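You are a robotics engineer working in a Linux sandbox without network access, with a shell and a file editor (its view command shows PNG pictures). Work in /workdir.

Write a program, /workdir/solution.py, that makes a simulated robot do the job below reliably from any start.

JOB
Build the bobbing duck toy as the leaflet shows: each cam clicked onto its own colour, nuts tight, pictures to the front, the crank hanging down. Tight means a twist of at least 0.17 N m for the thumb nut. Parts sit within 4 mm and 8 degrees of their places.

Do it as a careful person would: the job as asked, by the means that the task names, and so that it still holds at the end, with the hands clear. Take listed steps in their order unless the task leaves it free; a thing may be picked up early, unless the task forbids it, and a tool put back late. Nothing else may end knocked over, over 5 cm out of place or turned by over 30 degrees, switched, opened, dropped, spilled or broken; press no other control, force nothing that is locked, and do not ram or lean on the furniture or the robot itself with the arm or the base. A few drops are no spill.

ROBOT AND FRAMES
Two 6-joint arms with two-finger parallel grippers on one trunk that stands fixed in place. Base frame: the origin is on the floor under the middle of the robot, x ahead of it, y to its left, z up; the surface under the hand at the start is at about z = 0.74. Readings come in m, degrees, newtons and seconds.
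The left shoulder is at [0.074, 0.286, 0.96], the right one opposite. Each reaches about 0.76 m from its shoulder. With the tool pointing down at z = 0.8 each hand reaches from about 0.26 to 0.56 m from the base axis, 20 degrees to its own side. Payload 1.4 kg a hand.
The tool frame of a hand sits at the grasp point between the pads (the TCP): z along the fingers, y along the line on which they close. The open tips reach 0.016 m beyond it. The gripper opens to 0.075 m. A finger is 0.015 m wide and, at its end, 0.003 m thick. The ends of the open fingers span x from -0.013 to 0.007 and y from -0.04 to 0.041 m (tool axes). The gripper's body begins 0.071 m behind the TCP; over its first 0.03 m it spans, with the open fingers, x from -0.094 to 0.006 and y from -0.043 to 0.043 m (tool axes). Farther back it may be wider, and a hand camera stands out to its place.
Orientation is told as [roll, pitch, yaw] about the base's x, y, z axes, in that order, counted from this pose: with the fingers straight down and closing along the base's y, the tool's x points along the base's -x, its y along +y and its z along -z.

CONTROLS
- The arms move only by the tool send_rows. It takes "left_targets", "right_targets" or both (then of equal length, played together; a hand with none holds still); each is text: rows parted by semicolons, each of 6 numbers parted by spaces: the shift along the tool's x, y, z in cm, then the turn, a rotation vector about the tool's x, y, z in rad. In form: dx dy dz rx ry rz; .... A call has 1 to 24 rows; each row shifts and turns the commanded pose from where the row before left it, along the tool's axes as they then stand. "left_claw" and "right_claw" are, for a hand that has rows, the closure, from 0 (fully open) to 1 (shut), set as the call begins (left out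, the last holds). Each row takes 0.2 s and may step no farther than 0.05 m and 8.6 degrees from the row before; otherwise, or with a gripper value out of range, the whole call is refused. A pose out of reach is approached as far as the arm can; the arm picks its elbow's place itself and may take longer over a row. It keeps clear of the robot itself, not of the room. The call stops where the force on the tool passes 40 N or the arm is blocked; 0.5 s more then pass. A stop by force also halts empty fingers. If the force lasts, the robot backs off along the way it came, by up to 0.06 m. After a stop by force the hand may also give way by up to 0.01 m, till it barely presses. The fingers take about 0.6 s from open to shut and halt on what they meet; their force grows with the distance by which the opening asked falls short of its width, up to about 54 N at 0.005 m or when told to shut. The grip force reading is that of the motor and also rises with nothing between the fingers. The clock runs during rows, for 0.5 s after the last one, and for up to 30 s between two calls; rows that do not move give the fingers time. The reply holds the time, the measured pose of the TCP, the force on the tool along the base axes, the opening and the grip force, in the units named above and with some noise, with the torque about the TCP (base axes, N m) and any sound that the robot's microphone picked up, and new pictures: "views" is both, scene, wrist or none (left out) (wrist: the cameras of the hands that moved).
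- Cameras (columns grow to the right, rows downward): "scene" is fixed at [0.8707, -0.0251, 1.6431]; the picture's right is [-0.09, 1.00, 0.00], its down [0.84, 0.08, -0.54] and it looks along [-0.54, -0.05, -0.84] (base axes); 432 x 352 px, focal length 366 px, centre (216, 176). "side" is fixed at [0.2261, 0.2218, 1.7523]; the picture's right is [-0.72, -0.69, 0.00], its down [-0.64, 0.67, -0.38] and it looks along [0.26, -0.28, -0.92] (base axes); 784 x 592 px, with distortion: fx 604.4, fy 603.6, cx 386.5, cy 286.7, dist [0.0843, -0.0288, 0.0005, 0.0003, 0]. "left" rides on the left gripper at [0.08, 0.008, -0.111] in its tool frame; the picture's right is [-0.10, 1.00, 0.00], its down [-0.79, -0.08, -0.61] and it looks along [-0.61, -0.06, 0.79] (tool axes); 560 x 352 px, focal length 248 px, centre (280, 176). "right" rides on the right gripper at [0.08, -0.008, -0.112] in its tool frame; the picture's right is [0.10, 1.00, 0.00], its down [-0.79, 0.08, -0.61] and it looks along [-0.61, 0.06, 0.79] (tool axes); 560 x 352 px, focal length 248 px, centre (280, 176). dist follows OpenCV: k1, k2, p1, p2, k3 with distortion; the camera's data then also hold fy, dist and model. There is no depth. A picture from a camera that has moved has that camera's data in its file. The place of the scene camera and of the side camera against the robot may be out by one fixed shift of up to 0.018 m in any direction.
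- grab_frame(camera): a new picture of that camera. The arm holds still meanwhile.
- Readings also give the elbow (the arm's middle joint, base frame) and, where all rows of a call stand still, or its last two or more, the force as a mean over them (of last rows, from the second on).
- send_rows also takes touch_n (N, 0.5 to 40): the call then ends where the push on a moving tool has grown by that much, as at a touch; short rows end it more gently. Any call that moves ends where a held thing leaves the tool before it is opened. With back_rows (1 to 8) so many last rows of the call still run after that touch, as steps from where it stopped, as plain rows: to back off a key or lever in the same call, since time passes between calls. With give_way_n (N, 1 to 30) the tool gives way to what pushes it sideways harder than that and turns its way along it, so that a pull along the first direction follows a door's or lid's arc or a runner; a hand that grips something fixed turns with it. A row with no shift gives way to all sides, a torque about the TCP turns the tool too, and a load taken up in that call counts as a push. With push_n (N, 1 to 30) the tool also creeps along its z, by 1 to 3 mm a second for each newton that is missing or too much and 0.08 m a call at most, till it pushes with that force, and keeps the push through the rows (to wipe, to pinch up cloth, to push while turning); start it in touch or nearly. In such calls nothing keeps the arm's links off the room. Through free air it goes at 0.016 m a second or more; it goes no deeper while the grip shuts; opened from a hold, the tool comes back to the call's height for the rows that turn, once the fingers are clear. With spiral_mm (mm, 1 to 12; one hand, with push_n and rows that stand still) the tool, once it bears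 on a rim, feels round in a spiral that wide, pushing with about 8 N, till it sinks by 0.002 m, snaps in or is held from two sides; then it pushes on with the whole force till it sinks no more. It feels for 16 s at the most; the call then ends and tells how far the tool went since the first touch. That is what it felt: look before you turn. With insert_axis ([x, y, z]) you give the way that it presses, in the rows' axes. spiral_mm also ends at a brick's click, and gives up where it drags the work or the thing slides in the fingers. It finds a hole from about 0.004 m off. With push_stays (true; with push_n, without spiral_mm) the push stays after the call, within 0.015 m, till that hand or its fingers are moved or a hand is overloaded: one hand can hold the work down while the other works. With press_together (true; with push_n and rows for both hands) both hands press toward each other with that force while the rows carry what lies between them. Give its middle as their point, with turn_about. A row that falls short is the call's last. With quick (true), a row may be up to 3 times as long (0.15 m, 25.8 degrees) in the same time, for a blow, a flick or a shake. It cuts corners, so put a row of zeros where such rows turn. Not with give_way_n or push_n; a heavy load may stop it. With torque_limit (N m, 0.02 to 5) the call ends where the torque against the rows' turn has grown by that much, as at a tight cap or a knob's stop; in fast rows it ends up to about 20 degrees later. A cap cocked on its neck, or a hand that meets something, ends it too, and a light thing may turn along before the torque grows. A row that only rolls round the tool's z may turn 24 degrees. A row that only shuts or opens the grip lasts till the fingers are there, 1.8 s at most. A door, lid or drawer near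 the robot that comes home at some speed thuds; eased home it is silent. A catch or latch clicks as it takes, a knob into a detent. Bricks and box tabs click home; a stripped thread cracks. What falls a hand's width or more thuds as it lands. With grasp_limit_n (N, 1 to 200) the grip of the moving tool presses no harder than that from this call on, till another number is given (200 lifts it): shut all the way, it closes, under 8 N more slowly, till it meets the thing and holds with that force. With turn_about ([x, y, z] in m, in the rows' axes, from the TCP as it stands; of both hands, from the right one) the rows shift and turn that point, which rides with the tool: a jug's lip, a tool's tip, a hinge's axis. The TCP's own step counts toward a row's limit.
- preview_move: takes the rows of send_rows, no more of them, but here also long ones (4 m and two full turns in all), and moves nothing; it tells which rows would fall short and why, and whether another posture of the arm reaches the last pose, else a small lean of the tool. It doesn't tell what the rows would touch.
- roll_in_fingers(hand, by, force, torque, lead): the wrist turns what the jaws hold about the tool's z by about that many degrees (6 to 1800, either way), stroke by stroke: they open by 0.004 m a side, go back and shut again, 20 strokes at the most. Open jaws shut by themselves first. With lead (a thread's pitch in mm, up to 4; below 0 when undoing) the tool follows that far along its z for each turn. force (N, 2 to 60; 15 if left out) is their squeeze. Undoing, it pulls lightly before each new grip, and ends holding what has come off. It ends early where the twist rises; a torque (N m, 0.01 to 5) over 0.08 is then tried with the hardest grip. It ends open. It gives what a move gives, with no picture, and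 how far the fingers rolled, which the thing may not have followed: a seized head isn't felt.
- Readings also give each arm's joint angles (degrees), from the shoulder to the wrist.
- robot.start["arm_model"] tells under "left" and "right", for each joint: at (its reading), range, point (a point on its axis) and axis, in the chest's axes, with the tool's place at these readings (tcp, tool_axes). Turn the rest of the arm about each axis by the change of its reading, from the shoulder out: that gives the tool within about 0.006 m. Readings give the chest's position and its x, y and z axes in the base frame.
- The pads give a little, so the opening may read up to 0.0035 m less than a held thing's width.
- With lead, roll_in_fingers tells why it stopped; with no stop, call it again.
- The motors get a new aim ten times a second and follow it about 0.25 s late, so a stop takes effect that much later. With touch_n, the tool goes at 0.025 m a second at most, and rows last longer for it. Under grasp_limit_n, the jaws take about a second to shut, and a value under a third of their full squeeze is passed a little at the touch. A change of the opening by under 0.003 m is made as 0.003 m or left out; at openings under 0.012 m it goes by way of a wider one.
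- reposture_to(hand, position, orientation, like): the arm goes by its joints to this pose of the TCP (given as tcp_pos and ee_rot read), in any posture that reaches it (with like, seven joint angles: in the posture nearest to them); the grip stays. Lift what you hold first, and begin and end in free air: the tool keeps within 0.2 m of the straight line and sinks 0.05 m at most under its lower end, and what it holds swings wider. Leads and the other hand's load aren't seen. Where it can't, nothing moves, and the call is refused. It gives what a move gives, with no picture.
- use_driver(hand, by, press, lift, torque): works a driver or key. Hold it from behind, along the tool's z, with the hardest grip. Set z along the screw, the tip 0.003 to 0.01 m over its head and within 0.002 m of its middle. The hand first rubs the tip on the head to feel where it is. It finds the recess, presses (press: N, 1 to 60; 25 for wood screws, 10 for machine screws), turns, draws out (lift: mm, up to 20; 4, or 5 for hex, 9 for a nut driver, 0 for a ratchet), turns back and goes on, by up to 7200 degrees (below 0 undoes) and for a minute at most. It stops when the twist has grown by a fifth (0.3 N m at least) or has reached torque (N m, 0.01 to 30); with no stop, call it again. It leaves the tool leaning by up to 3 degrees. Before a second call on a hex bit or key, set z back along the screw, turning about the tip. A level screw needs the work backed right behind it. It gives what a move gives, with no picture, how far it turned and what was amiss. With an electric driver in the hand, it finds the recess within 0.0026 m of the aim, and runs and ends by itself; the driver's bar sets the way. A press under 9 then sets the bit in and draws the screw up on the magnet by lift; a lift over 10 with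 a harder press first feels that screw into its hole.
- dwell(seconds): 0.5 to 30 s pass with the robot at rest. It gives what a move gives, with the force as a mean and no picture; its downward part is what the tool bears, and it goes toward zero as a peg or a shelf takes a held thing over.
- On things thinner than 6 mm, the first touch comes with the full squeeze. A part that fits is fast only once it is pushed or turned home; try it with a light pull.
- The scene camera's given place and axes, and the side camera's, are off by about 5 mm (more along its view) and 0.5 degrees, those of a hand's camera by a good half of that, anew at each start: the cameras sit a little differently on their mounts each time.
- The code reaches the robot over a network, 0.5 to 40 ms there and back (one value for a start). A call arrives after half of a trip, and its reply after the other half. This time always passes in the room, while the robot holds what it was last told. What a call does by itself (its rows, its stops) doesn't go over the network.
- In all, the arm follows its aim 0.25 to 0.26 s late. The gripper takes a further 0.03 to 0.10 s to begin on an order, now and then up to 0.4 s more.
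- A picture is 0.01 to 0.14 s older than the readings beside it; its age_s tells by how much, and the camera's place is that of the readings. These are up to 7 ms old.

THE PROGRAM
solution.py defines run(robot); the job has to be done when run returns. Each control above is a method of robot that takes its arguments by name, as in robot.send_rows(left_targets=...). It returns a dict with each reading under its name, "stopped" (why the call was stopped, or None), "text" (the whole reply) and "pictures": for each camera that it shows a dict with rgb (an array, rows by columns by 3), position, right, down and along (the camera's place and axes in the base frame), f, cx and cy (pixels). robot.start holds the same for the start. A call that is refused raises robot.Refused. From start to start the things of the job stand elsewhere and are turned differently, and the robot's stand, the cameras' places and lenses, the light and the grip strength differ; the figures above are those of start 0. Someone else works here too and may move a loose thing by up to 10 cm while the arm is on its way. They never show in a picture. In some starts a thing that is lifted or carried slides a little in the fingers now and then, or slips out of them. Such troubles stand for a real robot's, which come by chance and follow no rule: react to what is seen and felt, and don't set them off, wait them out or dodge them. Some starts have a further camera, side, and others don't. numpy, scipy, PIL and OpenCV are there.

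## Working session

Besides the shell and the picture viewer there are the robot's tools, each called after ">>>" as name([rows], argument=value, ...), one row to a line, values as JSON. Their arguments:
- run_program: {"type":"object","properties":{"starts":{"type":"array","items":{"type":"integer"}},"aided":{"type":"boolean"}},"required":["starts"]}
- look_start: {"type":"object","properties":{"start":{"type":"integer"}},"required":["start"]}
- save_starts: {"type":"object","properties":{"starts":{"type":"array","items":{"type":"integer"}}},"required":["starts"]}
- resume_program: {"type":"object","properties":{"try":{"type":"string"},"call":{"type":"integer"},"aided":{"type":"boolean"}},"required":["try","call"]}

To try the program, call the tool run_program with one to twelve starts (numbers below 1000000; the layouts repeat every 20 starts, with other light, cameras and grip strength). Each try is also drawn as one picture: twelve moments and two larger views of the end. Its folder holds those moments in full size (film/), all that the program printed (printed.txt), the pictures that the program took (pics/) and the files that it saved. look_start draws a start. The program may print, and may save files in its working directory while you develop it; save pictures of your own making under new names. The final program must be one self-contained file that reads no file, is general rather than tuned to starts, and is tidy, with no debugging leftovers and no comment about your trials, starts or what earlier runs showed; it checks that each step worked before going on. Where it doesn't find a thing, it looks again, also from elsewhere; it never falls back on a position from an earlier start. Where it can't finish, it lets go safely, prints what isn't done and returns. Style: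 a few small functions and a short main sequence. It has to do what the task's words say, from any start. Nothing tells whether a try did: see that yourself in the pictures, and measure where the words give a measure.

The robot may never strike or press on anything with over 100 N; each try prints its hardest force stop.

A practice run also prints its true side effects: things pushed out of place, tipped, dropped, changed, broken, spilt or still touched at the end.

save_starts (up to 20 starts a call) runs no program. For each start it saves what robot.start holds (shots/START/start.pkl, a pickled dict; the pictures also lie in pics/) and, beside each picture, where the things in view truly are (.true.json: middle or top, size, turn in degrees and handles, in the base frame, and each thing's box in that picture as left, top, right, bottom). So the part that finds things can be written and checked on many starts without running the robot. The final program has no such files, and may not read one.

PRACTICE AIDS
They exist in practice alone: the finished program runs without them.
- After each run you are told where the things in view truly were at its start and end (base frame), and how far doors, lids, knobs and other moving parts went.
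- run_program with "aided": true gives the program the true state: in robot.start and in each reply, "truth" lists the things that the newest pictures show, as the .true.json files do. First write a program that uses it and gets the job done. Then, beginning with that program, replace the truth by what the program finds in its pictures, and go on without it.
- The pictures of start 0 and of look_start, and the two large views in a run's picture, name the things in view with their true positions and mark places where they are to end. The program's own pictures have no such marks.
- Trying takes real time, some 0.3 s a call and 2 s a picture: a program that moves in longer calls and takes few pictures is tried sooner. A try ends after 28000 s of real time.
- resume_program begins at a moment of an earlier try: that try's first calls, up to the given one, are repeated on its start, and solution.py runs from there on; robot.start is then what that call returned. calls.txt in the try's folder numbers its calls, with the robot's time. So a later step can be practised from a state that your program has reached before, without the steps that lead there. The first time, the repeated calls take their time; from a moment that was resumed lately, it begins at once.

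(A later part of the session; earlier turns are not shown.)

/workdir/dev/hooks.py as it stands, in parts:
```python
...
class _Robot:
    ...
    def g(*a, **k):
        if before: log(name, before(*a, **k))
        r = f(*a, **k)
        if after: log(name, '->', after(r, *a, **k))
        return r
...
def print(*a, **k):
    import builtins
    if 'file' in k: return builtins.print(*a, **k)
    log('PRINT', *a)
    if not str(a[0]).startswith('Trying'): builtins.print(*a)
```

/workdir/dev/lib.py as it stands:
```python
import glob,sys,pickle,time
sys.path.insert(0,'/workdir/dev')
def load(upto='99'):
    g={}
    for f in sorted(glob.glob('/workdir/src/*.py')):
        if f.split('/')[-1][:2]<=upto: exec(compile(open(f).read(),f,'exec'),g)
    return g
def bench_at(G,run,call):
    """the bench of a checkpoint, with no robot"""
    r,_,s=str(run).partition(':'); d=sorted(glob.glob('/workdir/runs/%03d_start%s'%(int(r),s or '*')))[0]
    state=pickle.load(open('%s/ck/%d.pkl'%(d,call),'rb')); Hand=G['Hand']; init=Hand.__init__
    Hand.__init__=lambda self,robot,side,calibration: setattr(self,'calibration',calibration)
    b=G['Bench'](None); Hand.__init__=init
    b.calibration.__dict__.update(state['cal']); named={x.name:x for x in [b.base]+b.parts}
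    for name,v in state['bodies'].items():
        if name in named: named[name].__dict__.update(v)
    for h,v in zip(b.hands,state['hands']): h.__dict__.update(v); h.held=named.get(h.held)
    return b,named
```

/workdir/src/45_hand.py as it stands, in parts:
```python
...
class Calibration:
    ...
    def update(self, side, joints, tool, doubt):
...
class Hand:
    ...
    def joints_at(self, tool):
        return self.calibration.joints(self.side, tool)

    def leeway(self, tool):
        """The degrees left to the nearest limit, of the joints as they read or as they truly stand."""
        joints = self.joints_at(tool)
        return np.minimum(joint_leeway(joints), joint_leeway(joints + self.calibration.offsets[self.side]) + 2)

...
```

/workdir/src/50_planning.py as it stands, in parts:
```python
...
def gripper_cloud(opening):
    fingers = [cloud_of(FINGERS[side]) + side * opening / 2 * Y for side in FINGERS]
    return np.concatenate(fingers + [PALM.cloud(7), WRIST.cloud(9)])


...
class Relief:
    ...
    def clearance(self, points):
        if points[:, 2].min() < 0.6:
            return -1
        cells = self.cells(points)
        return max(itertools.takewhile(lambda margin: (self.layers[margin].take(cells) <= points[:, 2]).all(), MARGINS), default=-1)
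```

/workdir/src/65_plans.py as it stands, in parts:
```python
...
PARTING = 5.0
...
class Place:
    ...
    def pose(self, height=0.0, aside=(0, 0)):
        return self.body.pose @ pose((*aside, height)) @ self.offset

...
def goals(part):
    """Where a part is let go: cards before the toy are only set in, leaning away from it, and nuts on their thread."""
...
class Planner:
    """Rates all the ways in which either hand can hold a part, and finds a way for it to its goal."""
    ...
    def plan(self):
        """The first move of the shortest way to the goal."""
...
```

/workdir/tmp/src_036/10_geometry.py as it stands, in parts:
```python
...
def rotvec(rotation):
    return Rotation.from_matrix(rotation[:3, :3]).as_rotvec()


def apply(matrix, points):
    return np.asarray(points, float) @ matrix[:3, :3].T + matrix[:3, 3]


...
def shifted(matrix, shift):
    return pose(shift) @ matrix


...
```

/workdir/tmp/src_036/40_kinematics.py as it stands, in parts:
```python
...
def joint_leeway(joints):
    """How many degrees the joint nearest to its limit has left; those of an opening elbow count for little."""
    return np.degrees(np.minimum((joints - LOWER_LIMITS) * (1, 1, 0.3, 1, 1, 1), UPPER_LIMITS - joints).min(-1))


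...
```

>>> run_program(starts=[20,21,23,24,27,28,30,32,34,35,38,39])

```text
start 20: the program ran to its end; ended at 1499 s after 932 calls; force stops 0; side effects: none; picture: runs/038_start20/film.png
truly, at the start (base frame, m): side cheek middle [0.534, 0.26, 0.792], turned -90.0 degrees; side cheek middle [0.534, 0.16, 0.792], turned -90.0 degrees; crankshaft middle [0.529, -0.061, 0.778], turned -90.0 degrees; pond deck middle [0.274, -0.06, 0.757], turned -90.0 degrees; push rod middle [0.534, -0.27, 0.789], turned -90.0 degrees; rod duck middle [0.374, -0.259, 0.765], turned -90.0 degrees; push rod middle [0.534, -0.33, 0.789], turned -90.0 degrees; rod duck middle [0.368, -0.314, 0.765], turned 160.0 degrees; push rod middle [0.534, -0.39, 0.789], turned -90.0 degrees; rod duck middle [0.374, -0.403, 0.765], turned -90.0 degrees; teal wave crest middle [0.399, 0.23, 0.767], turned -90.0 degrees; blue wave crest middle [0.464, 0.23, 0.772], turned -90.0 degrees; bulrush middle [0.329, 0.275, 0.793], turned -90.0 degrees; bulrush middle [0.329, 0.145, 0.793], turned -90.0 degrees; card frog middle [0.329, 0.21, 0.774], turned -90.0 degrees; red cam middle [0.459, -0.395, 0.765], turned -90.0 degrees
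truly, at the end (base frame, m): side cheek middle [0.414, 0.04, 0.795], turned 180.0 degrees; side cheek middle [0.413, -0.16, 0.795], turned 180.0 degrees; crankshaft middle [0.413, -0.076, 0.792], turned -90.0 degrees; pond deck middle [0.412, -0.06, 0.845], turned -90.0 degrees; push rod middle [0.534, -0.27, 0.789], turned -90.0 degrees; rod duck middle [0.374, -0.259, 0.765], turned -90.0 degrees; push rod middle [0.534, -0.33, 0.789], turned -90.0 degrees; rod duck middle [0.368, -0.314, 0.765], turned 160.0 degrees; push rod middle [0.534, -0.39, 0.789], turned -90.0 degrees; rod duck middle [0.374, -0.403, 0.765], turned -90.0 degrees; teal wave crest middle [0.394, -0.059, 0.856], turned -90.0 degrees; blue wave crest middle [0.432, -0.06, 0.87], turned -90.0 degrees; bulrush middle [0.329, 0.275, 0.793], turned -90.0 degrees; bulrush middle [0.329, 0.145, 0.793], turned -90.0 degrees; card frog middle [0.329, 0.21, 0.774], turned -90.0 degrees; red cam middle [0.413, -0.016, 0.811], turned 90.0 degrees
Not done: navy wave, red cam's rod, green cam's rod, blue cam's rod, red cam's duck, green cam's duck, blue cam's duck, right bulrush, left bulrush, card frog, the hanging crank

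start 21: the program ran to its end; ended at 1749 s after 1217 calls; force stops 0; side effects: none; picture: runs/038_start21/film.png
truly, at the start (base frame, m): side cheek middle [0.534, 0.36, 0.792], turned -90.0 degrees; side cheek middle [0.534, 0.26, 0.792], turned -90.0 degrees; crankshaft middle [0.529, 0.039, 0.778], turned -90.0 degrees; pond deck middle [0.274, 0.04, 0.757], turned -90.0 degrees; push rod middle [0.534, -0.17, 0.789], turned -90.0 degrees; rod duck middle [0.368, -0.175, 0.765], turned -112.0 degrees; push rod middle [0.534, -0.23, 0.789], turned -90.0 degrees; rod duck middle [0.391, -0.231, 0.765], turned 156.0 degrees; push rod middle [0.534, -0.29, 0.789], turned -90.0 degrees; rod duck middle [0.36, -0.292, 0.765], turned 6.0 degrees; teal wave crest middle [0.399, 0.33, 0.767], turned -90.0 degrees; blue wave crest middle [0.464, 0.33, 0.772], turned -90.0 degrees; bulrush middle [0.329, 0.375, 0.793], turned -90.0 degrees; bulrush middle [0.329, 0.245, 0.793], turned -90.0 degrees; card frog middle [0.329, 0.31, 0.774], turned -90.0 degrees; red cam middle [0.459, -0.295, 0.765], turned -90.0 degrees
truly, at the end (base frame, m): side cheek middle [0.41, 0.143, 0.795], turned -179.0 degrees; side cheek middle [0.413, -0.057, 0.795], turned -178.0 degrees; crankshaft middle [0.412, 0.027, 0.792], turned -89.0 degrees; pond deck middle [0.411, 0.044, 0.845], turned -89.0 degrees; push rod middle [0.409, 0.089, 0.866], turned -179.0 degrees; rod duck middle [0.413, 0.001, 0.897], turned -89.0 degrees; push rod middle [0.41, 0.043, 0.858], turned -179.0 degrees; rod duck middle [0.406, 0.089, 0.908], turned -89.0 degrees; push rod middle [0.413, -0.001, 0.855], turned -179.0 degrees; rod duck middle [0.409, 0.044, 0.9],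 turned -89.0 degrees; teal wave crest middle [0.392, 0.044, 0.856], turned -89.0 degrees; blue wave crest middle [0.43, 0.045, 0.861], turned -89.0 degrees; bulrush middle [0.329, 0.375, 0.793], turned -90.0 degrees; bulrush middle [0.365, -0.029, 0.796], turned -89.0 degrees; card frog middle [0.329, 0.31, 0.774], turned -90.0 degrees; green cam middle [0.412, 0.042, 0.805], turned 90.0 degrees
Not done: right bulrush, left bulrush, card frog, the hanging crank

start 23: the program ran to its end; ended at 1302 s after 745 calls; force stops 0; side effects: none; picture: runs/038_start23/film.png
truly, at the start (base frame, m): side cheek middle [0.484, 0.41, 0.792], turned -90.0 degrees; side cheek middle [0.484, 0.31, 0.792], turned -90.0 degrees; crankshaft middle [0.479, 0.089, 0.778], turned -90.0 degrees; pond deck middle [0.224, 0.09, 0.757], turned -90.0 degrees; push rod middle [0.484, -0.12, 0.789], turned -90.0 degrees; rod duck middle [0.324, -0.109, 0.765], turned -90.0 degrees; push rod middle [0.484, -0.18, 0.789], turned -90.0 degrees; rod duck middle [0.341, -0.183, 0.765], turned -36.0 degrees; push rod middle [0.484, -0.24, 0.789], turned -90.0 degrees; rod duck middle [0.314, -0.243, 0.765], turned 145.0 degrees; teal wave crest middle [0.349, 0.38, 0.767], turned -90.0 degrees; blue wave crest middle [0.414, 0.38, 0.772], turned -90.0 degrees; bulrush middle [0.279, 0.425, 0.793], turned -90.0 degrees; bulrush middle [0.279, 0.295, 0.793], turned -90.0 degrees; card frog middle [0.279, 0.36, 0.774], turned -90.0 degrees; red cam middle [0.409, -0.245, 0.765], turned -90.0 degrees
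truly, at the end (base frame, m): side cheek middle [0.362, 0.192, 0.795], turned 0.0 degrees; side cheek middle [0.362, -0.008, 0.795], turned -180.0 degrees; crankshaft middle [0.362, 0.077, 0.792], turned -90.0 degrees; pond deck middle [0.362, 0.091, 0.845], turned -90.0 degrees; push rod middle [0.361, 0.137, 0.866], turned -180.0 degrees; rod duck middle [0.324, -0.109, 0.765], turned -90.0 degrees; push rod middle [0.362, 0.091, 0.858], turned -180.0 degrees; rod duck middle [0.341, -0.182, 0.765], turned -36.0 degrees; push rod middle [0.363, 0.046, 0.855], turned 1.0 degrees; rod duck middle [0.361, 0.137, 0.908], turned -90.0 degrees; teal wave crest middle [0.343, 0.092, 0.856], turned -90.0 degrees; blue wave crest middle [0.381, 0.091, 0.861], turned -90.0 degrees; bulrush middle [0.279, 0.425, 0.793], turned -90.0 degrees; bulrush middle [0.279, 0.295, 0.793], turned -90.0 degrees; card frog middle [0.279, 0.36, 0.774], turned -90.0 degrees; red cam middle [0.362, 0.137, 0.811], turned -90.0 degrees
Not done: green cam's duck, blue cam's duck, right bulrush, left bulrush, card frog, the hanging crank

start 24: the program ran to its end; ended at 1375 s after 794 calls; force stops 0; side effects: none; picture: runs/038_start24/film.png
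truly, at the start (base frame, m): side cheek middle [0.484, 0.26, 0.792], turned -90.0 degrees; side cheek middle [0.484, 0.16, 0.792], turned -90.0 degrees; crankshaft middle [0.479, -0.061, 0.778], turned -90.0 degrees; pond deck middle [0.224, -0.06, 0.757], turned -90.0 degrees; push rod middle [0.484, -0.27, 0.789], turned -90.0 degrees; rod duck middle [0.324, -0.259, 0.765], turned -90.0 degrees; push rod middle [0.484, -0.33, 0.789], turned -90.0 degrees; rod duck middle [0.304, -0.331, 0.765], turned -90.0 degrees; push rod middle [0.484, -0.39, 0.789], turned -90.0 degrees; rod duck middle [0.324, -0.403, 0.765], turned -90.0 degrees; teal wave crest middle [0.349, 0.23, 0.767], turned -90.0 degrees; blue wave crest middle [0.414, 0.23, 0.772], turned -90.0 degrees; bulrush middle [0.279, 0.275, 0.793], turned -90.0 degrees; bulrush middle [0.279, 0.145, 0.793], turned -90.0 degrees; card frog middle [0.279, 0.21, 0.774], turned -90.0 degrees; red cam middle [0.409, -0.395, 0.765], turned -90.0 degrees
truly, at the end (base frame, m): side cheek middle [0.36, 0.042, 0.795], turned -180.0 degrees; side cheek middle [0.36, -0.159, 0.795], turned 180.0 degrees; crankshaft middle [0.36, -0.074, 0.792], turned -90.0 degrees; pond deck middle [0.36, -0.058, 0.845], turned -90.0 degrees; push rod middle [0.484, -0.27, 0.789], turned -90.0 degrees; rod duck middle [0.324, -0.259, 0.765], turned -90.0 degrees; push rod middle [0.484, -0.33, 0.789], turned -90.0 degrees; rod duck middle [0.304, -0.331, 0.765], turned -90.0 degrees; push rod middle [0.484, -0.39, 0.789], turned -90.0 degrees; rod duck middle [0.324, -0.403, 0.765], turned -90.0 degrees; teal wave crest middle [0.349, 0.23, 0.767], turned -90.0 degrees; blue wave crest middle [0.414, 0.23, 0.772], turned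 -90.0 degrees; bulrush middle [0.279, 0.275, 0.793], turned -90.0 degrees; bulrush middle [0.279, 0.145, 0.793], turned -90.0 degrees; card frog middle [0.279, 0.21, 0.774], turned -90.0 degrees; red cam middle [0.36, -0.014, 0.811], turned 90.0 degrees
Not done: left nut, right nut, teal wave, navy wave, red cam's rod, green cam's rod, blue cam's rod, red cam's duck, green cam's duck, blue cam's duck, right bulrush, left bulrush, card frog, the hanging crank

start 27: the program ran to its end; ended at 2208 s after 1729 calls; force stops 0; side effects: none; picture: runs/038_start27/film.png
truly, at the start (base frame, m): side cheek middle [0.484, 0.21, 0.792], turned -90.0 degrees; side cheek middle [0.484, 0.11, 0.792], turned -90.0 degrees; crankshaft middle [0.479, -0.111, 0.778], turned -90.0 degrees; pond deck middle [0.224, -0.11, 0.757], turned -90.0 degrees; push rod middle [0.484, -0.32, 0.789], turned -90.0 degrees; rod duck middle [0.309, -0.3, 0.765], turned -67.0 degrees; push rod middle [0.484, -0.38, 0.789], turned -90.0 degrees; rod duck middle [0.332, -0.368, 0.765], turned -90.0 degrees; push rod middle [0.484, -0.44, 0.789], turned -90.0 degrees; rod duck middle [0.324, -0.453, 0.765], turned -90.0 degrees; teal wave crest middle [0.349, 0.18, 0.767], turned -90.0 degrees; blue wave crest middle [0.414, 0.18, 0.772], turned -90.0 degrees; bulrush middle [0.279, 0.225, 0.793], turned -90.0 degrees; bulrush middle [0.279, 0.095, 0.793], turned -90.0 degrees; card frog middle [0.279, 0.16, 0.774], turned -90.0 degrees; red cam middle [0.409, -0.445, 0.765], turned -90.0 degrees
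truly, at the end (base frame, m): side cheek middle [0.365, -0.007, 0.795], turned -178.0 degrees; side cheek middle [0.372, -0.207, 0.795], turned 2.0 degrees; crankshaft middle [0.368, -0.123, 0.792], turned -88.0 degrees; pond deck middle [0.368, -0.106, 0.845], turned -88.0 degrees; push rod middle [0.368, -0.061, 0.866], turned -88.0 degrees; rod duck middle [0.371, -0.06, 0.908], turned -88.0 degrees; push rod middle [0.369, -0.106, 0.858], turned -88.0 degrees; rod duck middle [0.372, -0.105, 0.9], turned -88.0 degrees; push rod middle [0.37, -0.151, 0.855], turned -88.0 degrees; rod duck middle [0.372, -0.15, 0.897], turned -88.0 degrees; teal wave crest middle [0.349, -0.106, 0.856], turned -88.0 degrees; blue wave crest middle [0.387, -0.106, 0.861], turned -88.0 degrees; bulrush middle [0.28, 0.225, 0.793], turned -90.0 degrees; bulrush middle [0.249, -0.372, 0.751], turned -88.0 degrees; card frog middle [0.28, 0.16, 0.774], turned -90.0 degrees; red cam middle [0.366, -0.062, 0.811], turned 92.0 degrees
Not done: right bulrush, left bulrush, card frog, the hanging crank

start 28: the program ran to its end; ended at 1621 s after 1018 calls; force stops 0; side effects: none; picture: runs/038_start28/film.png
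truly, at the start (base frame, m): side cheek middle [0.534, 0.26, 0.792], turned -90.0 degrees; side cheek middle [0.534, 0.16, 0.792], turned -90.0 degrees; crankshaft middle [0.529, -0.061, 0.778], turned -90.0 degrees; pond deck middle [0.274, -0.06, 0.757], turned -90.0 degrees; push rod middle [0.534, -0.27, 0.789], turned -90.0 degrees; rod duck middle [0.374, -0.259, 0.765], turned -90.0 degrees; push rod middle [0.534, -0.33, 0.789], turned -90.0 degrees; rod duck middle [0.354, -0.331, 0.765], turned -90.0 degrees; push rod middle [0.534, -0.39, 0.789], turned -90.0 degrees; rod duck middle [0.374, -0.403, 0.765], turned -90.0 degrees; teal wave crest middle [0.399, 0.23, 0.767], turned -90.0 degrees; blue wave crest middle [0.464, 0.23, 0.772], turned -90.0 degrees; bulrush middle [0.329, 0.275, 0.793], turned -90.0 degrees; bulrush middle [0.329, 0.145, 0.793], turned -90.0 degrees; card frog middle [0.329, 0.21, 0.774], turned -90.0 degrees; red cam middle [0.459, -0.395, 0.765], turned -90.0 degrees
truly, at the end (base frame, m): side cheek middle [0.41, 0.041, 0.795], turned -180.0 degrees; side cheek middle [0.411, -0.159, 0.795], turned -180.0 degrees; crankshaft middle [0.411, -0.073, 0.792], turned -90.0 degrees; pond deck middle [0.409, -0.058, 0.845], turned -90.0 degrees; push rod middle [0.408, -0.013, 0.866], turned -90.0 degrees; rod duck middle [0.407, -0.056, 0.9], turned -90.0 degrees; push rod middle [0.409, -0.058, 0.858], turned 0.0 degrees; rod duck middle [0.407, -0.012, 0.908], turned -90.0 degrees; push rod middle [0.409, -0.103, 0.855], turned 0.0 degrees; rod duck middle [0.374, -0.403, 0.765], turned -90.0 degrees; teal wave crest middle [0.391, -0.058, 0.856], turned -90.0 degrees; blue wave crest middle [0.428, -0.058, 0.861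], turned -90.0 degrees; bulrush middle [0.329, 0.275, 0.793], turned -90.0 degrees; bulrush middle [0.329, 0.145, 0.793], turned -90.0 degrees; card frog middle [0.329, 0.21, 0.774], turned -90.0 degrees; red cam middle [0.411, -0.013, 0.811], turned 90.0 degrees
Not done: blue cam's duck, right bulrush, left bulrush, card frog, the hanging crank

start 30: the program ran to its end; ended at 43 s after 13 calls; force stops 0; side effects: none; picture: runs/038_start30/film.png
truly, at the start (base frame, m): side cheek middle [0.584, 0.26, 0.792], turned -90.0 degrees; side cheek middle [0.584, 0.16, 0.792], turned -90.0 degrees; crankshaft middle [0.579, -0.061, 0.778], turned -90.0 degrees; pond deck middle [0.324, -0.06, 0.757], turned -90.0 degrees; push rod middle [0.584, -0.27, 0.789], turned -90.0 degrees; rod duck middle [0.427, -0.246, 0.765], turned 71.0 degrees; push rod middle [0.584, -0.33, 0.789], turned -90.0 degrees; rod duck middle [0.426, -0.313, 0.765], turned 103.0 degrees; push rod middle [0.584, -0.39, 0.789], turned -90.0 degrees; rod duck middle [0.424, -0.403, 0.765], turned -90.0 degrees; teal wave crest middle [0.449, 0.23, 0.767], turned -90.0 degrees; blue wave crest middle [0.514, 0.23, 0.772], turned -90.0 degrees; bulrush middle [0.379, 0.275, 0.793], turned -90.0 degrees; bulrush middle [0.379, 0.145, 0.793], turned -90.0 degrees; card frog middle [0.379, 0.21, 0.774], turned -90.0 degrees; red cam middle [0.509, -0.395, 0.765], turned -90.0 degrees
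truly, at the end (base frame, m): side cheek middle [0.584, 0.26, 0.792], turned -90.0 degrees; side cheek middle [0.584, 0.16, 0.792], turned -90.0 degrees; crankshaft middle [0.579, -0.061, 0.778], turned -90.0 degrees; pond deck middle [0.324, -0.06, 0.757], turned -90.0 degrees; push rod middle [0.584, -0.27, 0.789], turned -90.0 degrees; rod duck middle [0.427, -0.246, 0.765], turned 71.0 degrees; push rod middle [0.584, -0.33, 0.789], turned -90.0 degrees; rod duck middle [0.426, -0.313, 0.765], turned 103.0 degrees; push rod middle [0.584, -0.39, 0.789], turned -90.0 degrees; rod duck middle [0.424, -0.403, 0.765], turned -90.0 degrees; teal wave crest middle [0.449, 0.23, 0.767], turned -90.0 degrees; blue wave crest middle [0.514, 0.23, 0.772], turned -90.0 degrees; bulrush middle [0.379, 0.275, 0.793], turned -90.0 degrees; bulrush middle [0.379, 0.145, 0.793], turned -90.0 degrees; card frog middle [0.379, 0.21, 0.774], turned -90.0 degrees; red cam middle [0.509, -0.395, 0.765], turned -90.0 degrees
Not done: right cheek, left cheek, crank shaft, blue cam, green cam, red cam, pond deck, left nut, right nut, teal wave, navy wave, red cam's rod, green cam's rod, blue cam's rod, red cam's duck, green cam's duck, blue cam's duck, right bulrush, left bulrush, card frog, the hanging crank

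start 32: the program ran to its end; ended at 1072 s after 608 calls; force stops 0; side effects: none; picture: runs/038_start32/film.png
truly, at the start (base frame, m): side cheek middle [0.484, 0.26, 0.792], turned -90.0 degrees; side cheek middle [0.484, 0.16, 0.792], turned -90.0 degrees; crankshaft middle [0.479, -0.061, 0.778], turned -90.0 degrees; pond deck middle [0.224, -0.06, 0.757], turned -90.0 degrees; push rod middle [0.484, -0.27, 0.789], turned -90.0 degrees; rod duck middle [0.324, -0.259, 0.765], turned -90.0 degrees; push rod middle [0.484, -0.33, 0.789], turned -90.0 degrees; rod duck middle [0.304, -0.331, 0.765], turned -90.0 degrees; push rod middle [0.484, -0.39, 0.789], turned -90.0 degrees; rod duck middle [0.324, -0.403, 0.765], turned -90.0 degrees; teal wave crest middle [0.349, 0.23, 0.767], turned -90.0 degrees; blue wave crest middle [0.414, 0.23, 0.772], turned -90.0 degrees; bulrush middle [0.279, 0.275, 0.793], turned -90.0 degrees; bulrush middle [0.279, 0.145, 0.793], turned -90.0 degrees; card frog middle [0.279, 0.21, 0.774], turned -90.0 degrees; red cam middle [0.402, -0.409, 0.754], turned 160.0 degrees
truly, at the end (base frame, m): side cheek middle [0.356, 0.042, 0.795], turned -178.0 degrees; side cheek middle [0.361, -0.158, 0.795], turned -178.0 degrees; crankshaft middle [0.359, -0.075, 0.792], turned -88.0 degrees; pond deck middle [0.359, -0.058, 0.845], turned -88.0 degrees; push rod middle [0.484, -0.27, 0.789], turned -90.0 degrees; rod duck middle [0.324, -0.259, 0.765], turned -90.0 degrees; push rod middle [0.484, -0.33, 0.789], turned -90.0 degrees; rod duck middle [0.304, -0.331, 0.765], turned -90.0 degrees; push rod middle [0.484, -0.39, 0.789], turned -90.0 degrees; rod duck middle [0.324, -0.403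, 0.765], turned -90.0 degrees; teal wave crest middle [0.349, 0.23, 0.767], turned -90.0 degrees; blue wave crest middle [0.414, 0.23, 0.772], turned -90.0 degrees; bulrush middle [0.279, 0.275, 0.793], turned -90.0 degrees; bulrush middle [0.279, 0.145, 0.793], turned -90.0 degrees; card frog middle [0.279, 0.21, 0.774], turned -90.0 degrees; red cam middle [0.358, -0.014, 0.811], turned -88.0 degrees
Not done: teal wave, navy wave, red cam's rod, green cam's rod, blue cam's rod, red cam's duck, green cam's duck, blue cam's duck, right bulrush, left bulrush, card frog, the hanging crank

start 34: the program ran to its end; ended at 808 s after 659 calls; force stops 0; side effects: none; picture: runs/038_start34/film.png
truly, at the start (base frame, m): side cheek middle [0.484, 0.26, 0.792], turned -90.0 degrees; side cheek middle [0.484, 0.16, 0.792], turned -90.0 degrees; crankshaft middle [0.479, -0.061, 0.778], turned -90.0 degrees; pond deck middle [0.224, -0.06, 0.757], turned -90.0 degrees; push rod middle [0.484, -0.27, 0.789], turned -90.0 degrees; rod duck middle [0.324, -0.259, 0.765], turned -90.0 degrees; push rod middle [0.484, -0.33, 0.789], turned -90.0 degrees; rod duck middle [0.326, -0.335, 0.765], turned -135.0 degrees; push rod middle [0.484, -0.39, 0.789], turned -90.0 degrees; rod duck middle [0.324, -0.403, 0.765], turned -90.0 degrees; teal wave crest middle [0.349, 0.23, 0.767], turned -90.0 degrees; blue wave crest middle [0.414, 0.23, 0.772], turned -90.0 degrees; bulrush middle [0.279, 0.275, 0.793], turned -90.0 degrees; bulrush middle [0.279, 0.145, 0.793], turned -90.0 degrees; card frog middle [0.279, 0.21, 0.774], turned -90.0 degrees; red cam middle [0.423, -0.409, 0.754], turned -70.0 degrees
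truly, at the end (base frame, m): side cheek middle [0.36, 0.04, 0.795], turned -180.0 degrees; side cheek middle [0.36, -0.16, 0.795], turned -180.0 degrees; crankshaft middle [0.36, -0.077, 0.792], turned -90.0 degrees; pond deck middle [0.224, -0.06, 0.757], turned -90.0 degrees; push rod middle [0.484, -0.27, 0.789], turned -90.0 degrees; rod duck middle [0.324, -0.259, 0.765], turned -90.0 degrees; push rod middle [0.484, -0.33, 0.789], turned -90.0 degrees; rod duck middle [0.326, -0.336, 0.765], turned -135.0 degrees; push rod middle [0.484, -0.39, 0.789], turned -90.0 degrees; rod duck middle [0.324, -0.403, 0.765], turned -90.0 degrees; teal wave crest middle [0.349, 0.23, 0.767], turned -90.0 degrees; blue wave crest middle [0.414, 0.23, 0.772], turned -90.0 degrees; bulrush middle [0.279, 0.275, 0.793], turned -90.0 degrees; bulrush middle [0.279, 0.145, 0.793], turned -90.0 degrees; card frog middle [0.279, 0.21, 0.774], turned -90.0 degrees; red cam middle [0.381, -0.37, 0.765], turned 89.0 degrees
Not done: red cam, pond deck, left nut, right nut, teal wave, navy wave, red cam's rod, green cam's rod, blue cam's rod, red cam's duck, green cam's duck, blue cam's duck, right bulrush, left bulrush, card frog, the hanging crank

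start 35: the program ran to its end; ended at 1275 s after 732 calls; force stops 0; side effects: none; picture: runs/038_start35/film.png
truly, at the start (base frame, m): side cheek middle [0.584, 0.31, 0.792], turned -90.0 degrees; side cheek middle [0.584, 0.21, 0.792], turned -90.0 degrees; crankshaft middle [0.579, -0.011, 0.778], turned -90.0 degrees; pond deck middle [0.324, -0.01, 0.757], turned -90.0 degrees; push rod middle [0.584, -0.22, 0.789], turned -90.0 degrees; rod duck middle [0.434, -0.224, 0.765], turned -66.0 degrees; push rod middle [0.584, -0.28, 0.789], turned -90.0 degrees; rod duck middle [0.404, -0.281, 0.765], turned -90.0 degrees; push rod middle [0.584, -0.34, 0.789], turned -90.0 degrees; rod duck middle [0.435, -0.345, 0.765], turned 105.0 degrees; teal wave crest middle [0.449, 0.28, 0.767], turned -90.0 degrees; blue wave crest middle [0.514, 0.28, 0.772], turned -90.0 degrees; bulrush middle [0.379, 0.325, 0.793], turned -90.0 degrees; bulrush middle [0.379, 0.195, 0.793], turned -90.0 degrees; card frog middle [0.379, 0.26, 0.774], turned -90.0 degrees; red cam middle [0.509, -0.345, 0.765], turned -90.0 degrees
truly, at the end (base frame, m): side cheek middle [0.46, 0.088, 0.795], turned 179.0 degrees; side cheek middle [0.457, -0.112, 0.795], turned 179.0 degrees; crankshaft middle [0.459, -0.027, 0.792], turned -91.0 degrees; pond deck middle [0.458, -0.012, 0.845], turned -91.0 degrees; push rod middle [0.458, 0.033, 0.866], turned -91.0 degrees; rod duck middle [0.434, -0.224, 0.765], turned -66.0 degrees; push rod middle [0.457, -0.012, 0.858], turned -91.0 degrees; rod duck middle [0.404, -0.281, 0.765], turned -90.0 degrees; push rod middle [0.457, -0.056, 0.855], turned -91.0 degrees; rod duck middle [0.435, -0.345,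 0.765], turned 105.0 degrees; teal wave crest middle [0.439, -0.012, 0.856], turned -91.0 degrees; blue wave crest middle [0.477, -0.012, 0.861], turned -91.0 degrees; bulrush middle [0.379, 0.325, 0.793], turned -90.0 degrees; bulrush middle [0.379, 0.195, 0.793], turned -90.0 degrees; card frog middle [0.379, 0.26, 0.774], turned -90.0 degrees; red cam middle [0.459, 0.033, 0.811], turned 89.0 degrees
Not done: red cam's duck, green cam's duck, blue cam's duck, right bulrush, left bulrush, card frog, the hanging crank

start 38: the program ran to its end; ended at 2477 s after 1946 calls; force stops 0; side effects: none; picture: runs/038_start38/film.png
truly, at the start (base frame, m): side cheek middle [0.534, 0.31, 0.792], turned -90.0 degrees; side cheek middle [0.534, 0.21, 0.792], turned -90.0 degrees; crankshaft middle [0.529, -0.011, 0.778], turned -90.0 degrees; pond deck middle [0.274, -0.01, 0.757], turned -90.0 degrees; push rod middle [0.534, -0.22, 0.789], turned -90.0 degrees; rod duck middle [0.374, -0.209, 0.765], turned -90.0 degrees; push rod middle [0.534, -0.28, 0.789], turned -90.0 degrees; rod duck middle [0.334, -0.288, 0.765], turned 25.0 degrees; push rod middle [0.534, -0.34, 0.789], turned -90.0 degrees; rod duck middle [0.374, -0.353, 0.765], turned -90.0 degrees; teal wave crest middle [0.399, 0.28, 0.767], turned -90.0 degrees; blue wave crest middle [0.464, 0.28, 0.772], turned -90.0 degrees; bulrush middle [0.329, 0.325, 0.793], turned -90.0 degrees; bulrush middle [0.329, 0.195, 0.793], turned -90.0 degrees; card frog middle [0.329, 0.26, 0.774], turned -90.0 degrees; red cam middle [0.475, -0.363, 0.754], turned -130.0 degrees
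truly, at the end (base frame, m): side cheek middle [0.413, 0.093, 0.795], turned -179.0 degrees; side cheek middle [0.419, -0.107, 0.795], turned -178.0 degrees; crankshaft middle [0.417, -0.022, 0.792], turned -88.0 degrees; pond deck middle [0.415, -0.007, 0.845], turned -89.0 degrees; push rod middle [0.413, 0.038, 0.866], turned -89.0 degrees; rod duck middle [0.41, 0.038, 0.908], turned -88.0 degrees; push rod middle [0.414, -0.007, 0.858], turned 1.0 degrees; rod duck middle [0.411, -0.006, 0.9], turned -89.0 degrees; push rod middle [0.415, -0.052, 0.855], turned 1.0 degrees; rod duck middle [0.413, -0.051, 0.897], turned -89.0 degrees; teal wave crest middle [0.396, -0.007, 0.856], turned -88.0 degrees; blue wave crest middle [0.434, -0.007, 0.861], turned -88.0 degrees; bulrush middle [0.33, 0.325, 0.793], turned -90.0 degrees; bulrush middle [0.288, -0.351, 0.751], turned -89.0 degrees; card frog middle [0.33, 0.26, 0.774], turned -90.0 degrees; red cam middle [0.415, 0.038, 0.811], turned 93.0 degrees
Not done: right bulrush, left bulrush, card frog, the hanging crank

start 39: the program ran to its end; ended at 2434 s after 1859 calls; force stops 0; side effects: none; picture: runs/038_start39/film.png
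truly, at the start (base frame, m): side cheek middle [0.484, 0.26, 0.792], turned -90.0 degrees; side cheek middle [0.484, 0.16, 0.792], turned -90.0 degrees; crankshaft middle [0.479, -0.061, 0.778], turned -90.0 degrees; pond deck middle [0.224, -0.06, 0.757], turned -90.0 degrees; push rod middle [0.484, -0.27, 0.789], turned -90.0 degrees; rod duck middle [0.312, -0.26, 0.765], turned -42.0 degrees; push rod middle [0.484, -0.33, 0.789], turned -90.0 degrees; rod duck middle [0.33, -0.325, 0.765], turned -168.0 degrees; push rod middle [0.484, -0.39, 0.789], turned -90.0 degrees; rod duck middle [0.324, -0.403, 0.765], turned -90.0 degrees; teal wave crest middle [0.349, 0.23, 0.767], turned -90.0 degrees; blue wave crest middle [0.414, 0.23, 0.772], turned -90.0 degrees; bulrush middle [0.279, 0.275, 0.793], turned -90.0 degrees; bulrush middle [0.279, 0.145, 0.793], turned -90.0 degrees; card frog middle [0.279, 0.21, 0.774], turned -90.0 degrees; red cam middle [0.409, -0.395, 0.765], turned -90.0 degrees
truly, at the end (base frame, m): side cheek middle [0.366, 0.043, 0.795], turned -179.0 degrees; side cheek middle [0.371, -0.157, 0.795], turned -178.0 degrees; crankshaft middle [0.369, -0.072, 0.792], turned -88.0 degrees; pond deck middle [0.368, -0.056, 0.845], turned -88.0 degrees; push rod middle [0.366, -0.011, 0.866], turned -88.0 degrees; rod duck middle [0.363, -0.01, 0.908], turned -88.0 degrees; push rod middle [0.367, -0.056, 0.858], turned -88.0 degrees; rod duck middle [0.366, -0.101, 0.897], turned -88.0 degrees; push rod middle [0.369, -0.102, 0.855], turned -88.0 degrees; rod duck middle [0.365, -0.055, 0.9], turned -88.0 degrees; teal wave crest middle [0.349, -0.057, 0.856], turned -88.0 degrees; blue wave crest middle [0.387, -0.056, 0.861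], turned -89.0 degrees; bulrush middle [0.28, 0.275, 0.793], turned -90.0 degrees; bulrush middle [0.245, -0.321, 0.751], turned -89.0 degrees; card frog middle [0.28, 0.21, 0.774], turned -90.0 degrees; red cam middle [0.368, -0.012, 0.811], turned 91.0 degrees
Not done: right bulrush, left bulrush, card frog, the hanging crank
```

```bash
cd /workdir; python3 dev/sm.py 38 | cut -c1-200
```

```text
== 038_start20 rchee1 lchee1 cshaf1 bcam3 gcam4 rcam2 pdeck1 lnut1 rnut1 twave1 
  [613] NOT HOME navy wave (-0.8 0.9 -3.2 | -0.1 -2.0 0.5) p1 
  [650] NOT HOME navy wave (-1.9 1.4 -4.0 | 0.7 -2.7 -0.6) p2 
  [673] NOT HOME navy wave (-1.9 1.1 -5.9 | 0.9 -0.7 1.1) p1 
  [702] NOT HOME navy wave (0.0 0.3 6.1 | -5.5 -3.3 1.4) p1 
  [731] NOT HOME navy wave (-0.7 0.3 7.3 | -4.6 -3.6 1.9) p1 
  [784] NOT HOME navy wave (-1.0 0.4 7.7 | -4.4 -3.3 2.0) p3 
  [844] NOT HOME navy wave (-1.8 0.5 6.8 | -4.5 -2.2 0.3) p4 
  [872] NOT HOME navy wave (-2.0 -0.1 7.0 | -4.0 -2.9 0.9) p1 
  [899] NOT HOME navy wave (-1.6 2.1 6.4 | -4.0 -1.5 0.7) p1 
  [931] NOT HOME navy wave (-1.6 0.5 6.7 | -4.3 -1.5 0.4) p1 
  t=1499 END real 1831 cpu 107
== 038_start21 rchee5 lchee1 cshaf1 bcam1 gcam2 rcam1 pdeck1 lnut1 rnut1 twave1 nwave1 rrod1 grod2 brod1 rduck1 
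  [734] NOT HOME green cam's duck (-146.8 -102.0 -135.9 | -0.1 0.0 28.6) p1 gduck1 bduck1 
  [819] NOT HOME right bulrush (0.1 -0.0 3.6 | -1.9 -0.1 -0.4) p1 
  [841] NOT HOME right bulrush (0.1 -0.2 6.1 | 1.0 -0.1 -0.3) p1 
  [867] NOT HOME right bulrush (0.0 0.6 5.5 | -2.5 -0.1 -0.3) p1 
  [890] NOT HOME right bulrush (-0.4 1.5 6.2 | -1.4 0.4 -0.4) p1 
  [916] NOT HOME right bulrush (0.1 0.9 5.8 | -1.5 -0.0 -0.1) p1 
  [940] NOT HOME right bulrush (-0.0 1.7 6.4 | -0.2 0.1 -0.3) p1 
  [980] NOT HOME right bulrush (-0.3 2.1 6.9 | 0.2 0.3 -0.5) p2 
  [1011] NOT HOME right bulrush (-0.4 2.5 7.3 | 0.5 0.3 -0.4) p1 
  [1199] !the right bulrush does not go in p17 
  [1215] NOT HOME right bulrush (-0.0 2.8 6.7 | -0.4 0.0 -0.1) p1 
  t=1749 END real 2347 cpu 129
== 038_start23 rchee1 lchee1 cshaf1 
  [99] !the blue cam is not where it was p0 
  [124] NOT HOME blue cam (-84.7 -221.7 -34.3 | 0.1 -0.0 -149.8) p0 bcam2 gcam1 rcam2 pdeck1 lnut1 rnut1 twave1 nwave1 rrod1 grod2 brod1 
  [716] NOT HOME red cam's duck (-125.3 -221.0 -143.5 | 0.1 -0.0 -0.7) p1 rduck1 
  [743] !no way was found to carry the green cam's duck p0 + + + + + + + + + 
  t=1302 END real 1665 cpu 150
== 038_start24 rchee2 lchee4 cshaf1 
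  [134] NOT HOME blue cam (-90.9 -302.0 -49.8 | 90.2 1.2 0.9) p0 
  [158] NOT HOME blue cam (16.5 -224.5 -34.2 | 0.1 -0.1 151.6) p0 bcam3 gcam1 rcam2 pdeck2 
  [324] !the left nut has slid in the fingers p0 
  [536] NOT HOME left nut (-2.9 1.4 0.1 | -0.4 0.2 -1.0) p17 
  [619] NOT HOME left nut lost p5 
  [667] !the left nut was not found p0 + 
  [754] !the left nut is not where it was p0 
  [793] !no way was found to carry the left nut p0 + + + 
  t=1375 END real 1529 cpu 216
== 038_start27 rchee1 lchee1 cshaf1 bcam1 gcam1 rcam1 pdeck7 lnut3 rnut3 twave1 nwave1 rrod1 
  [692] !the right hand did not get to its grip p0 grod1 brod1 rduck2 gduck2 bduck1 
  [850] NOT HOME right bulrush (0.0 0.5 5.9 | 0.5 -0.1 0.2) p1 
  [1035] !the right bulrush does not go in p17 
  [1054] NOT HOME right bulrush (0.1 -2.1 6.1 | -1.1 -0.2 -0.1) p1 
  [1082] NOT HOME right bulrush (-0.6 1.4 5.7 | -1.2 -0.3 0.1) p1 
  [1105] NOT HOME right bulrush (-0.1 -0.7 5.6 | 1.4 0.1 0.1) p1 
  [1161] NOT HOME right bulrush (-0.8 1.3 3.4 | -0.1 0.3 0.4) p4 
  [1184] NOT HOME right bulrush (-0.2 0.9 5.5 | -0.9 -0.3 -0.1) p1 
  [1371] !the right bulrush does not go in p17 + + <stop@1724> 
  t=2208 END real 3177 cpu 141
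== 038_start28 rchee1 lchee1 cshaf1 bcam1 
  [140] NOT HOME green cam (-90.7 -341.1 -49.3 | 89.9 -0.1 -0.2) p0 
  [163] NOT HOME green cam (38.1 -255.3 -42.1 | 0.1 0.1 60.4) p0 gcam1 rcam2 pdeck1 lnut1 rnut1 twave1 nwave1 rrod1 grod12 
  [934] NOT HOME blue cam's rod (-3.7 -0.8 -2.0 | -0.8 1.2 -0.3) p7 brod1 rduck2 gduck1 
  [1017] !no way was found to carry the blue cam's duck p0 + + + + + + + + + 
  t=1621 END real 2176 cpu 163
== 038_start30 
  [12] !no way was found to carry the right cheek p0 + + + + + + + + + 
  t=43 END real 61 cpu 17
== 038_start32 rchee4 lchee1 cshaf1 bcam2 gcam1 
  [213] NOT HOME red cam (33.5 -309.2 -50.2 | 89.9 0.2 0.1) p0 
  [229] !the red cam is not seen between the fingers p0 
  [242] NOT HOME red cam (24.9 -317.2 -46.3 | 0.0 0.0 58.9) p0 rcam1 pdeck1 lnut1 rnut1 
  [607] !no way was found to carry the teal wave p0 + + + + + + + + + 
  t=1072 END real 1391 cpu 107
== 038_start34 rchee1 lchee3 cshaf2 bcam1 gcam1 
  [354] !the red cam does not go in p0 + 
  [653] NOT HOME red cam (23.9 -351.7 -46.4 | 1.0 -0.4 -2.8) p0 
  [657] !the red cam is not where it was p0 
  [657] !no way was found to carry the red cam p0 + + + + + 
  t=808 END real 1216 cpu 154
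== 038_start35 rchee1 lchee1 cshaf1 
  [118] NOT HOME blue cam (50.2 -228.1 -48.9 | 89.7 0.0 0.1) p0 
  [138] NOT HOME blue cam (47.6 -223.5 -33.5 | -0.0 -0.0 61.0) p0 bcam1 gcam2 rcam1 pdeck2 lnut1 rnut1 twave1 nwave1 rrod1 grod1 brod1 
  [731] !no way was found to carry the red cam's duck p0 + + + + + + + + + 
  t=1275 END real 1618 cpu 151
== 038_start38 rchee1 lchee1 cshaf1 bcam3 gcam1 
  [180] NOT HOME red cam (34.8 -308.9 -49.6 | 90.1 -0.1 -0.2) p0 
  [208] NOT HOME red cam (-142.1 285.6 -46.1 | -0.1 -0.1 -179.0) p0 rcam1 pdeck1 lnut1 
  [438] !the right nut is not where it was p0 rnut1 twave1 nwave1 rrod1 grod2 brod1 rduck2 
  [773] NOT HOME green cam's duck (-127.5 -232.1 -135.7 | -0.1 0.0 -0.8) p1 gduck1 bduck1 
  [853] NOT HOME right bulrush (-0.0 -0.1 6.8 | -0.1 0.2 0.4) p1 
  [1037] !the right bulrush does not go in p17 
  [1075] NOT HOME right bulrush (0.0 -3.4 6.6 | -0.3 -0.2 -0.2) p3 
  [1259] !the right bulrush does not go in p17 + 
  [1503] NOT HOME right bulrush (-0.0 -2.6 6.7 | 0.2 0.1 0.1) p6 
  [1530] NOT HOME right bulrush (0.3 -2.5 6.7 | 0.2 -0.2 -0.2) p1 
  [1714] !the right bulrush does not go in p17 
  [1751] NOT HOME right bulrush (-0.2 -2.4 6.8 | 0.8 0.1 0.2) p3 
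  [1939] !the right bulrush does not go in p17 <stop@1941> 
  t=2477 END real 3683 cpu 185
== 038_start39 rchee1 lchee1 cshaf1 
  [116] NOT HOME blue cam (51.6 -227.4 -49.6 | 89.9 -0.1 -0.1) p0 
  [136] NOT HOME blue cam (53.9 -225.0 -34.0 | 0.1 0.0 151.0) p0 bcam2 gcam1 rcam2 pdeck1 lnut1 rnut1 twave1 nwave1 rrod1 grod1 brod3 
  [733] NOT HOME red cam's duck (-114.4 -243.8 -143.6 | -0.2 -0.0 -0.6) p1 rduck1 gduck1 bduck1 
  [832] NOT HOME right bulrush (-0.1 -0.0 5.9 | 1.6 -0.0 0.3) p1 
  [1017] !the right bulrush does not go in p17 
  [1053] NOT HOME right bulrush (-0.1 -1.9 6.3 | 1.2 -0.2 -0.1) p3 
  [1237] !the right bulrush does not go in p17 + 
  [1439] NOT HOME right bulrush (-0.1 -1.5 5.8 | 1.2 -0.0 -0.1) p2 
  [1467] NOT HOME right bulrush (0.1 -1.6 5.8 | 0.9 -0.1 -0.2) p1 
  [1651] !the right bulrush does not go in p17 
  [1668] NOT HOME right bulrush (-0.1 -1.8 6.3 | 1.0 0.2 0.1) p1 
  [1852] !the right bulrush does not go in p17 <stop@1854> 
  t=2434 END real 3561 cpu 183
```

```bash
cd /workdir; cat > dev/t28.py <<'EOF'
from lib import *
G=load('79'); globals().update(G)
np.set_printoptions(precision=1,suppress=True,linewidth=200)
for a in sys.argv[1:]:
    run,c,name=a.split(',')
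    b,B=bench_at(G,run,int(c)); p=B[name]
    print(a,'kit',b.calibration.kit[:3,3],'base',b.base.pose[:3,3],'part',p.pose[:3,3],np.degrees(rotvec(p.pose)),{s:np.degrees(o) for s,o in b.calibration.offsets.items()})
    P=Planner(b,p)
    for tag,pl,op,rise in [('take',p.pose,P.openings,25)]+[('put',g.pose(),P.widths+PARTING,g.depth+8) for g in goals(p)[:2]]:
        tools=pl@P.grasps; lean=np.degrees(np.arccos(-tools[:,2,2].clip(-1,1)))
        for h in b.hands:
            lee=np.min([h.leeway(shifted(tools,l*Z)) for l in (0,rise)],0); raw=np.min([joint_leeway(h.joints_at(shifted(tools,l*Z))) for l in (0,rise)],0)
            idx=np.flatnonzero((lee>-4)&(lean<63)&(P.merits==1))
            print(' ',tag,h.side,' '.join('%d:%.0f/%.0f/c%d'%(i,lean[i],lee[i],P.surroundings.clearance(apply(tools[i],gripper_cloud(round(op[i]))))) for i in idx if (i//36)%2==0)[:330])
    try: pl=P.plan(); print('  plan',pl.hand.side,pl.place.body.name)
    except Trouble as t: print('  ',t)
EOF
python3 dev/t28.py "38:23,743,green cam's duck" "38:28,1017,blue cam's duck" "38:30,12,right cheek" "38:32,607,teal wave" "38:35,731,red cam's duck"
```

```text
38:23,743,green cam's duck kit [358.8  88.5 749.7] base [3.1 1.9 0.3] part [ -35.  -201.3    0. ] [ 0.1 -0.1 -0. ] {'left': array([ 0. ,  1.2,  0.3, -1.7, -0.3,  1.2]), 'right': array([-0.3,  0.5,  0.1, -3.4,  0.7,  4.3])}
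  take left 30:60/25/c-1 31:50/23/c-1 32:40/20/c-1 33:30/17/c-1 34:20/12/c-1 35:10/7/c-1
  take right 1:10/-2/c7 2:20/2/c3 3:30/6/c-1 4:40/10/c-1 5:50/13/c-1 6:60/15/c-1 72:0/22/c-1 73:10/20/c-1 74:20/17/c-1 75:30/14/c-1 76:40/3/c-1 102:60/27/c-1 103:50/31/c-1 104:40/30/c5 105:30/28/c5 106:20/26/c5 107:10/25/c7
  put left 0:3/15/c0 1:11/8/c0 2:21/-1/c0 30:60/27/c0 31:50/25/c0 32:40/23/c0 33:30/22/c0 34:20/20/c0 35:10/17/c0 72:3/-3/c0 73:10/1/c0 74:20/5/c0 75:30/8/c0 76:40/11/c0 77:50/13/c0 78:60/13/c-1
  put right 102:60/22/c0 103:51/19/c0 104:41/16/c0 105:31/12/c0 106:21/7/c0 107:11/-3/c0
   no way was found to carry the green cam's duck
38:28,1017,blue cam's duck kit [409.8 -61.  749.9] base [0.3 1.2 0.2] part [ -35.2 -345.4    0. ] [-0.  -0.   0.7] {'left': array([ 0. ,  0.3,  0.9,  0.8,  0.4, -1.1]), 'right': array([ 0.3,  0.7,  0.6,  4.2, -2.4,  4.4])}
  take left 
  take right 0:0/24/c7 1:10/23/c7 2:20/21/c5 3:30/19/c5 4:40/16/c5 5:50/10/c-1 6:60/-1/c-1 30:60/15/c-1 31:50/23/c-1 32:40/28/c5 33:30/28/c5 34:20/27/c5 35:10/26/c7 72:0/14/c7 73:10/19/c7 74:20/24/c5 75:30/28/c5 76:40/28/c5 77:50/27/c-1 78:60/25/c-1 106:20/1/c5 107:10/8/c7
  put left 30:60/20/c0 31:50/16/c0 32:40/12/c0 33:30/8/c0 34:20/-0/c0
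  put right 0:4/-3/c0 1:11/1/c0 2:21/5/c0 3:31/8/c0 4:41/11/c0 5:51/14/c0 6:61/16/c0 72:4/15/c0 73:10/12/c0 74:20/4/c-1 102:61/24/c0 103:51/24/c0 104:41/22/c0 105:31/21/c0 106:21/19/c0 107:11/17/c0
   no way was found to carry the blue cam's duck
38:30,12,right cheek kit [457.7 -61.1 749.4] base [-0.  -0.3  0. ] part [125. 220.  15.] [ 0.  0. 90.] {'left': array([-0.7,  1. ,  0.2, -1.6,  1.1, -1.9]), 'right': array([ 0.3,  0.6,  0.1,  0.8,  0.8, -3.3])}
  take left 30:60/23/c7 31:50/20/c14 32:40/15/c14 33:30/10/c14 34:20/2/c14 174:60/23/c3 175:50/20/c14 176:40/16/c14 177:30/11/c14 178:20/3/c14 292:40/-4/c0 435:30/-3/c7 436:40/-1/c-1 437:50/-1/c-1 438:60/-2/c-1 534:60/-0/c-1 535:50/-2/c-1
  take right 
  put left 30:60/11/c-1 31:50/7/c-1 32:40/-1/c2 174:60/12/c-1 175:50/7/c-1 176:40/0/c-1 318:60/7/c1 319:50/1/c-1 462:60/9/c14 463:50/5/c14 464:40/-4/c14
  put right 0:0/13/c14 1:10/17/c14 2:20/18/c14 3:30/19/c14 4:40/19/c14 5:50/19/c14 6:60/19/c3 33:30/-2/c10 34:20/3/c10 35:10/8/c14 72:0/13/c10 73:10/11/c10 74:20/8/c10 75:30/1/c10 102:60/19/c5 103:50/19/c14 104:40/19/c14 105:30/18/c10 106:20/16/c10 107:10/15/c10 144:0/13/c14 145:10/17/c14 146:20/19/c14 147:30/19/c14 148:40/20/c14 149:50/19/
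  put left 102:60/11/c-1 103:50/7/c-1 104:40/-1/c2 246:60/12/c-1 247:50/7/c-1 248:40/0/c-1 390:60/9/c14 391:50/5/c14 392:40/-4/c14 534:60/7/c1 535:50/1/c-1
  put right 0:0/13/c10 1:10/11/c10 2:20/8/c10 3:30/1/c10 30:60/19/c5 31:50/19/c14 32:40/19/c14 33:30/18/c10 34:20/16/c10 35:10/15/c10 72:0/13/c14 73:10/17/c14 74:20/18/c14 75:30/19/c14 76:40/19/c14 77:50/19/c14 78:60/19/c3 105:30/-2/c10 106:20/3/c10 107:10/8/c14 144:0/13/c10 145:10/11/c10 146:20/9/c10 147:30/3/c10 174:60/20/c-1 175:50/20/c1
   no way was found to carry the right cheek
38:32,607,teal wave kit [356.6 -61.4 750. ] base [0.2 0.9 0.7] part [-10. 290.  15.] [0. 0. 0.] {'left': array([-0. , -0.1,  1.1,  7. ,  1.1, -0.9]), 'right': array([ 0.3,  0.5,  0.5, -0.9, -0.7,  0.7])}
  take left 0:0/28/c5 1:10/27/c3 2:20/26/c3 3:30/24/c3 4:40/22/c-1 5:50/20/c-1 6:60/12/c-1 30:60/-2/c-1 31:50/11/c2 32:40/21/c2 33:30/29/c2 34:20/30/c3 35:10/29/c3 72:0/20/c5 73:10/27/c3 74:20/30/c3 75:30/29/c3 76:40/29/c3 77:50/27/c2 78:60/25/c-1 105:30/-2/c2 106:20/6/c3 107:10/13/c3
  take right 102:60/16/c-1 103:50/12/c-1 104:40/7/c-1 105:30/-3/c2
  put left 0:5/6/c-1 30:57/28/c-1 31:47/25/c-1 32:37/22/c-1 33:27/19/c-1 34:17/15/c-1 35:8/11/c-1
  put right 2:23/-1/c-1 3:33/2/c-1 4:43/3/c-1 5:53/4/c-1 72:5/17/c-1 73:8/15/c-1 74:17/7/c-1 75:27/-4/c-1 103:53/28/c-1 104:43/26/c-1 105:33/24/c-1 106:23/22/c-1 107:13/20/c-1
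   no way was found to carry the teal wave
38:35,731,red cam's duck kit [459.6  -9.7 749.6] base [-2.  -2.4  0.6] part [ -54.8 -273.3    0. ] [-0.1 -0.2 -0.5] {'left': array([ 0.1,  0.5,  0.8,  1.9, -0.9, -0.7]), 'right': array([ 0.1,  0.9,  0.5,  1.6, -2. ,  3.8])}
  take left 30:60/6/c-1 31:50/-3/c-1
  take right 0:0/24/c7 1:10/24/c7 2:20/23/c2 3:30/22/c-1 4:40/21/c-1 5:50/19/c-1 6:60/17/c-1 32:40/1/c-1 33:30/9/c-1 34:20/15/c5 35:10/21/c5 72:0/24/c7 73:10/23/c5 74:20/22/c2 75:30/21/c-1 76:40/20/c-1 77:50/17/c-1 78:60/15/c-1 103:50/4/c-1 104:40/13/c5 105:30/20/c5 106:20/24/c5 107:10/24/c5
  put left 30:59/20/c0 31:50/17/c0 32:40/15/c0 33:30/12/c0 34:20/9/c0 35:10/4/c0 73:10/-4/c0 74:20/-1/c0 75:30/1/c0 76:40/1/c0 77:50/1/c0 78:59/-2/c0
  put right 102:61/18/c0 103:51/16/c0 104:41/12/c0 105:31/8/c0 106:21/3/c0
   no way was found to carry the red cam's duck
```

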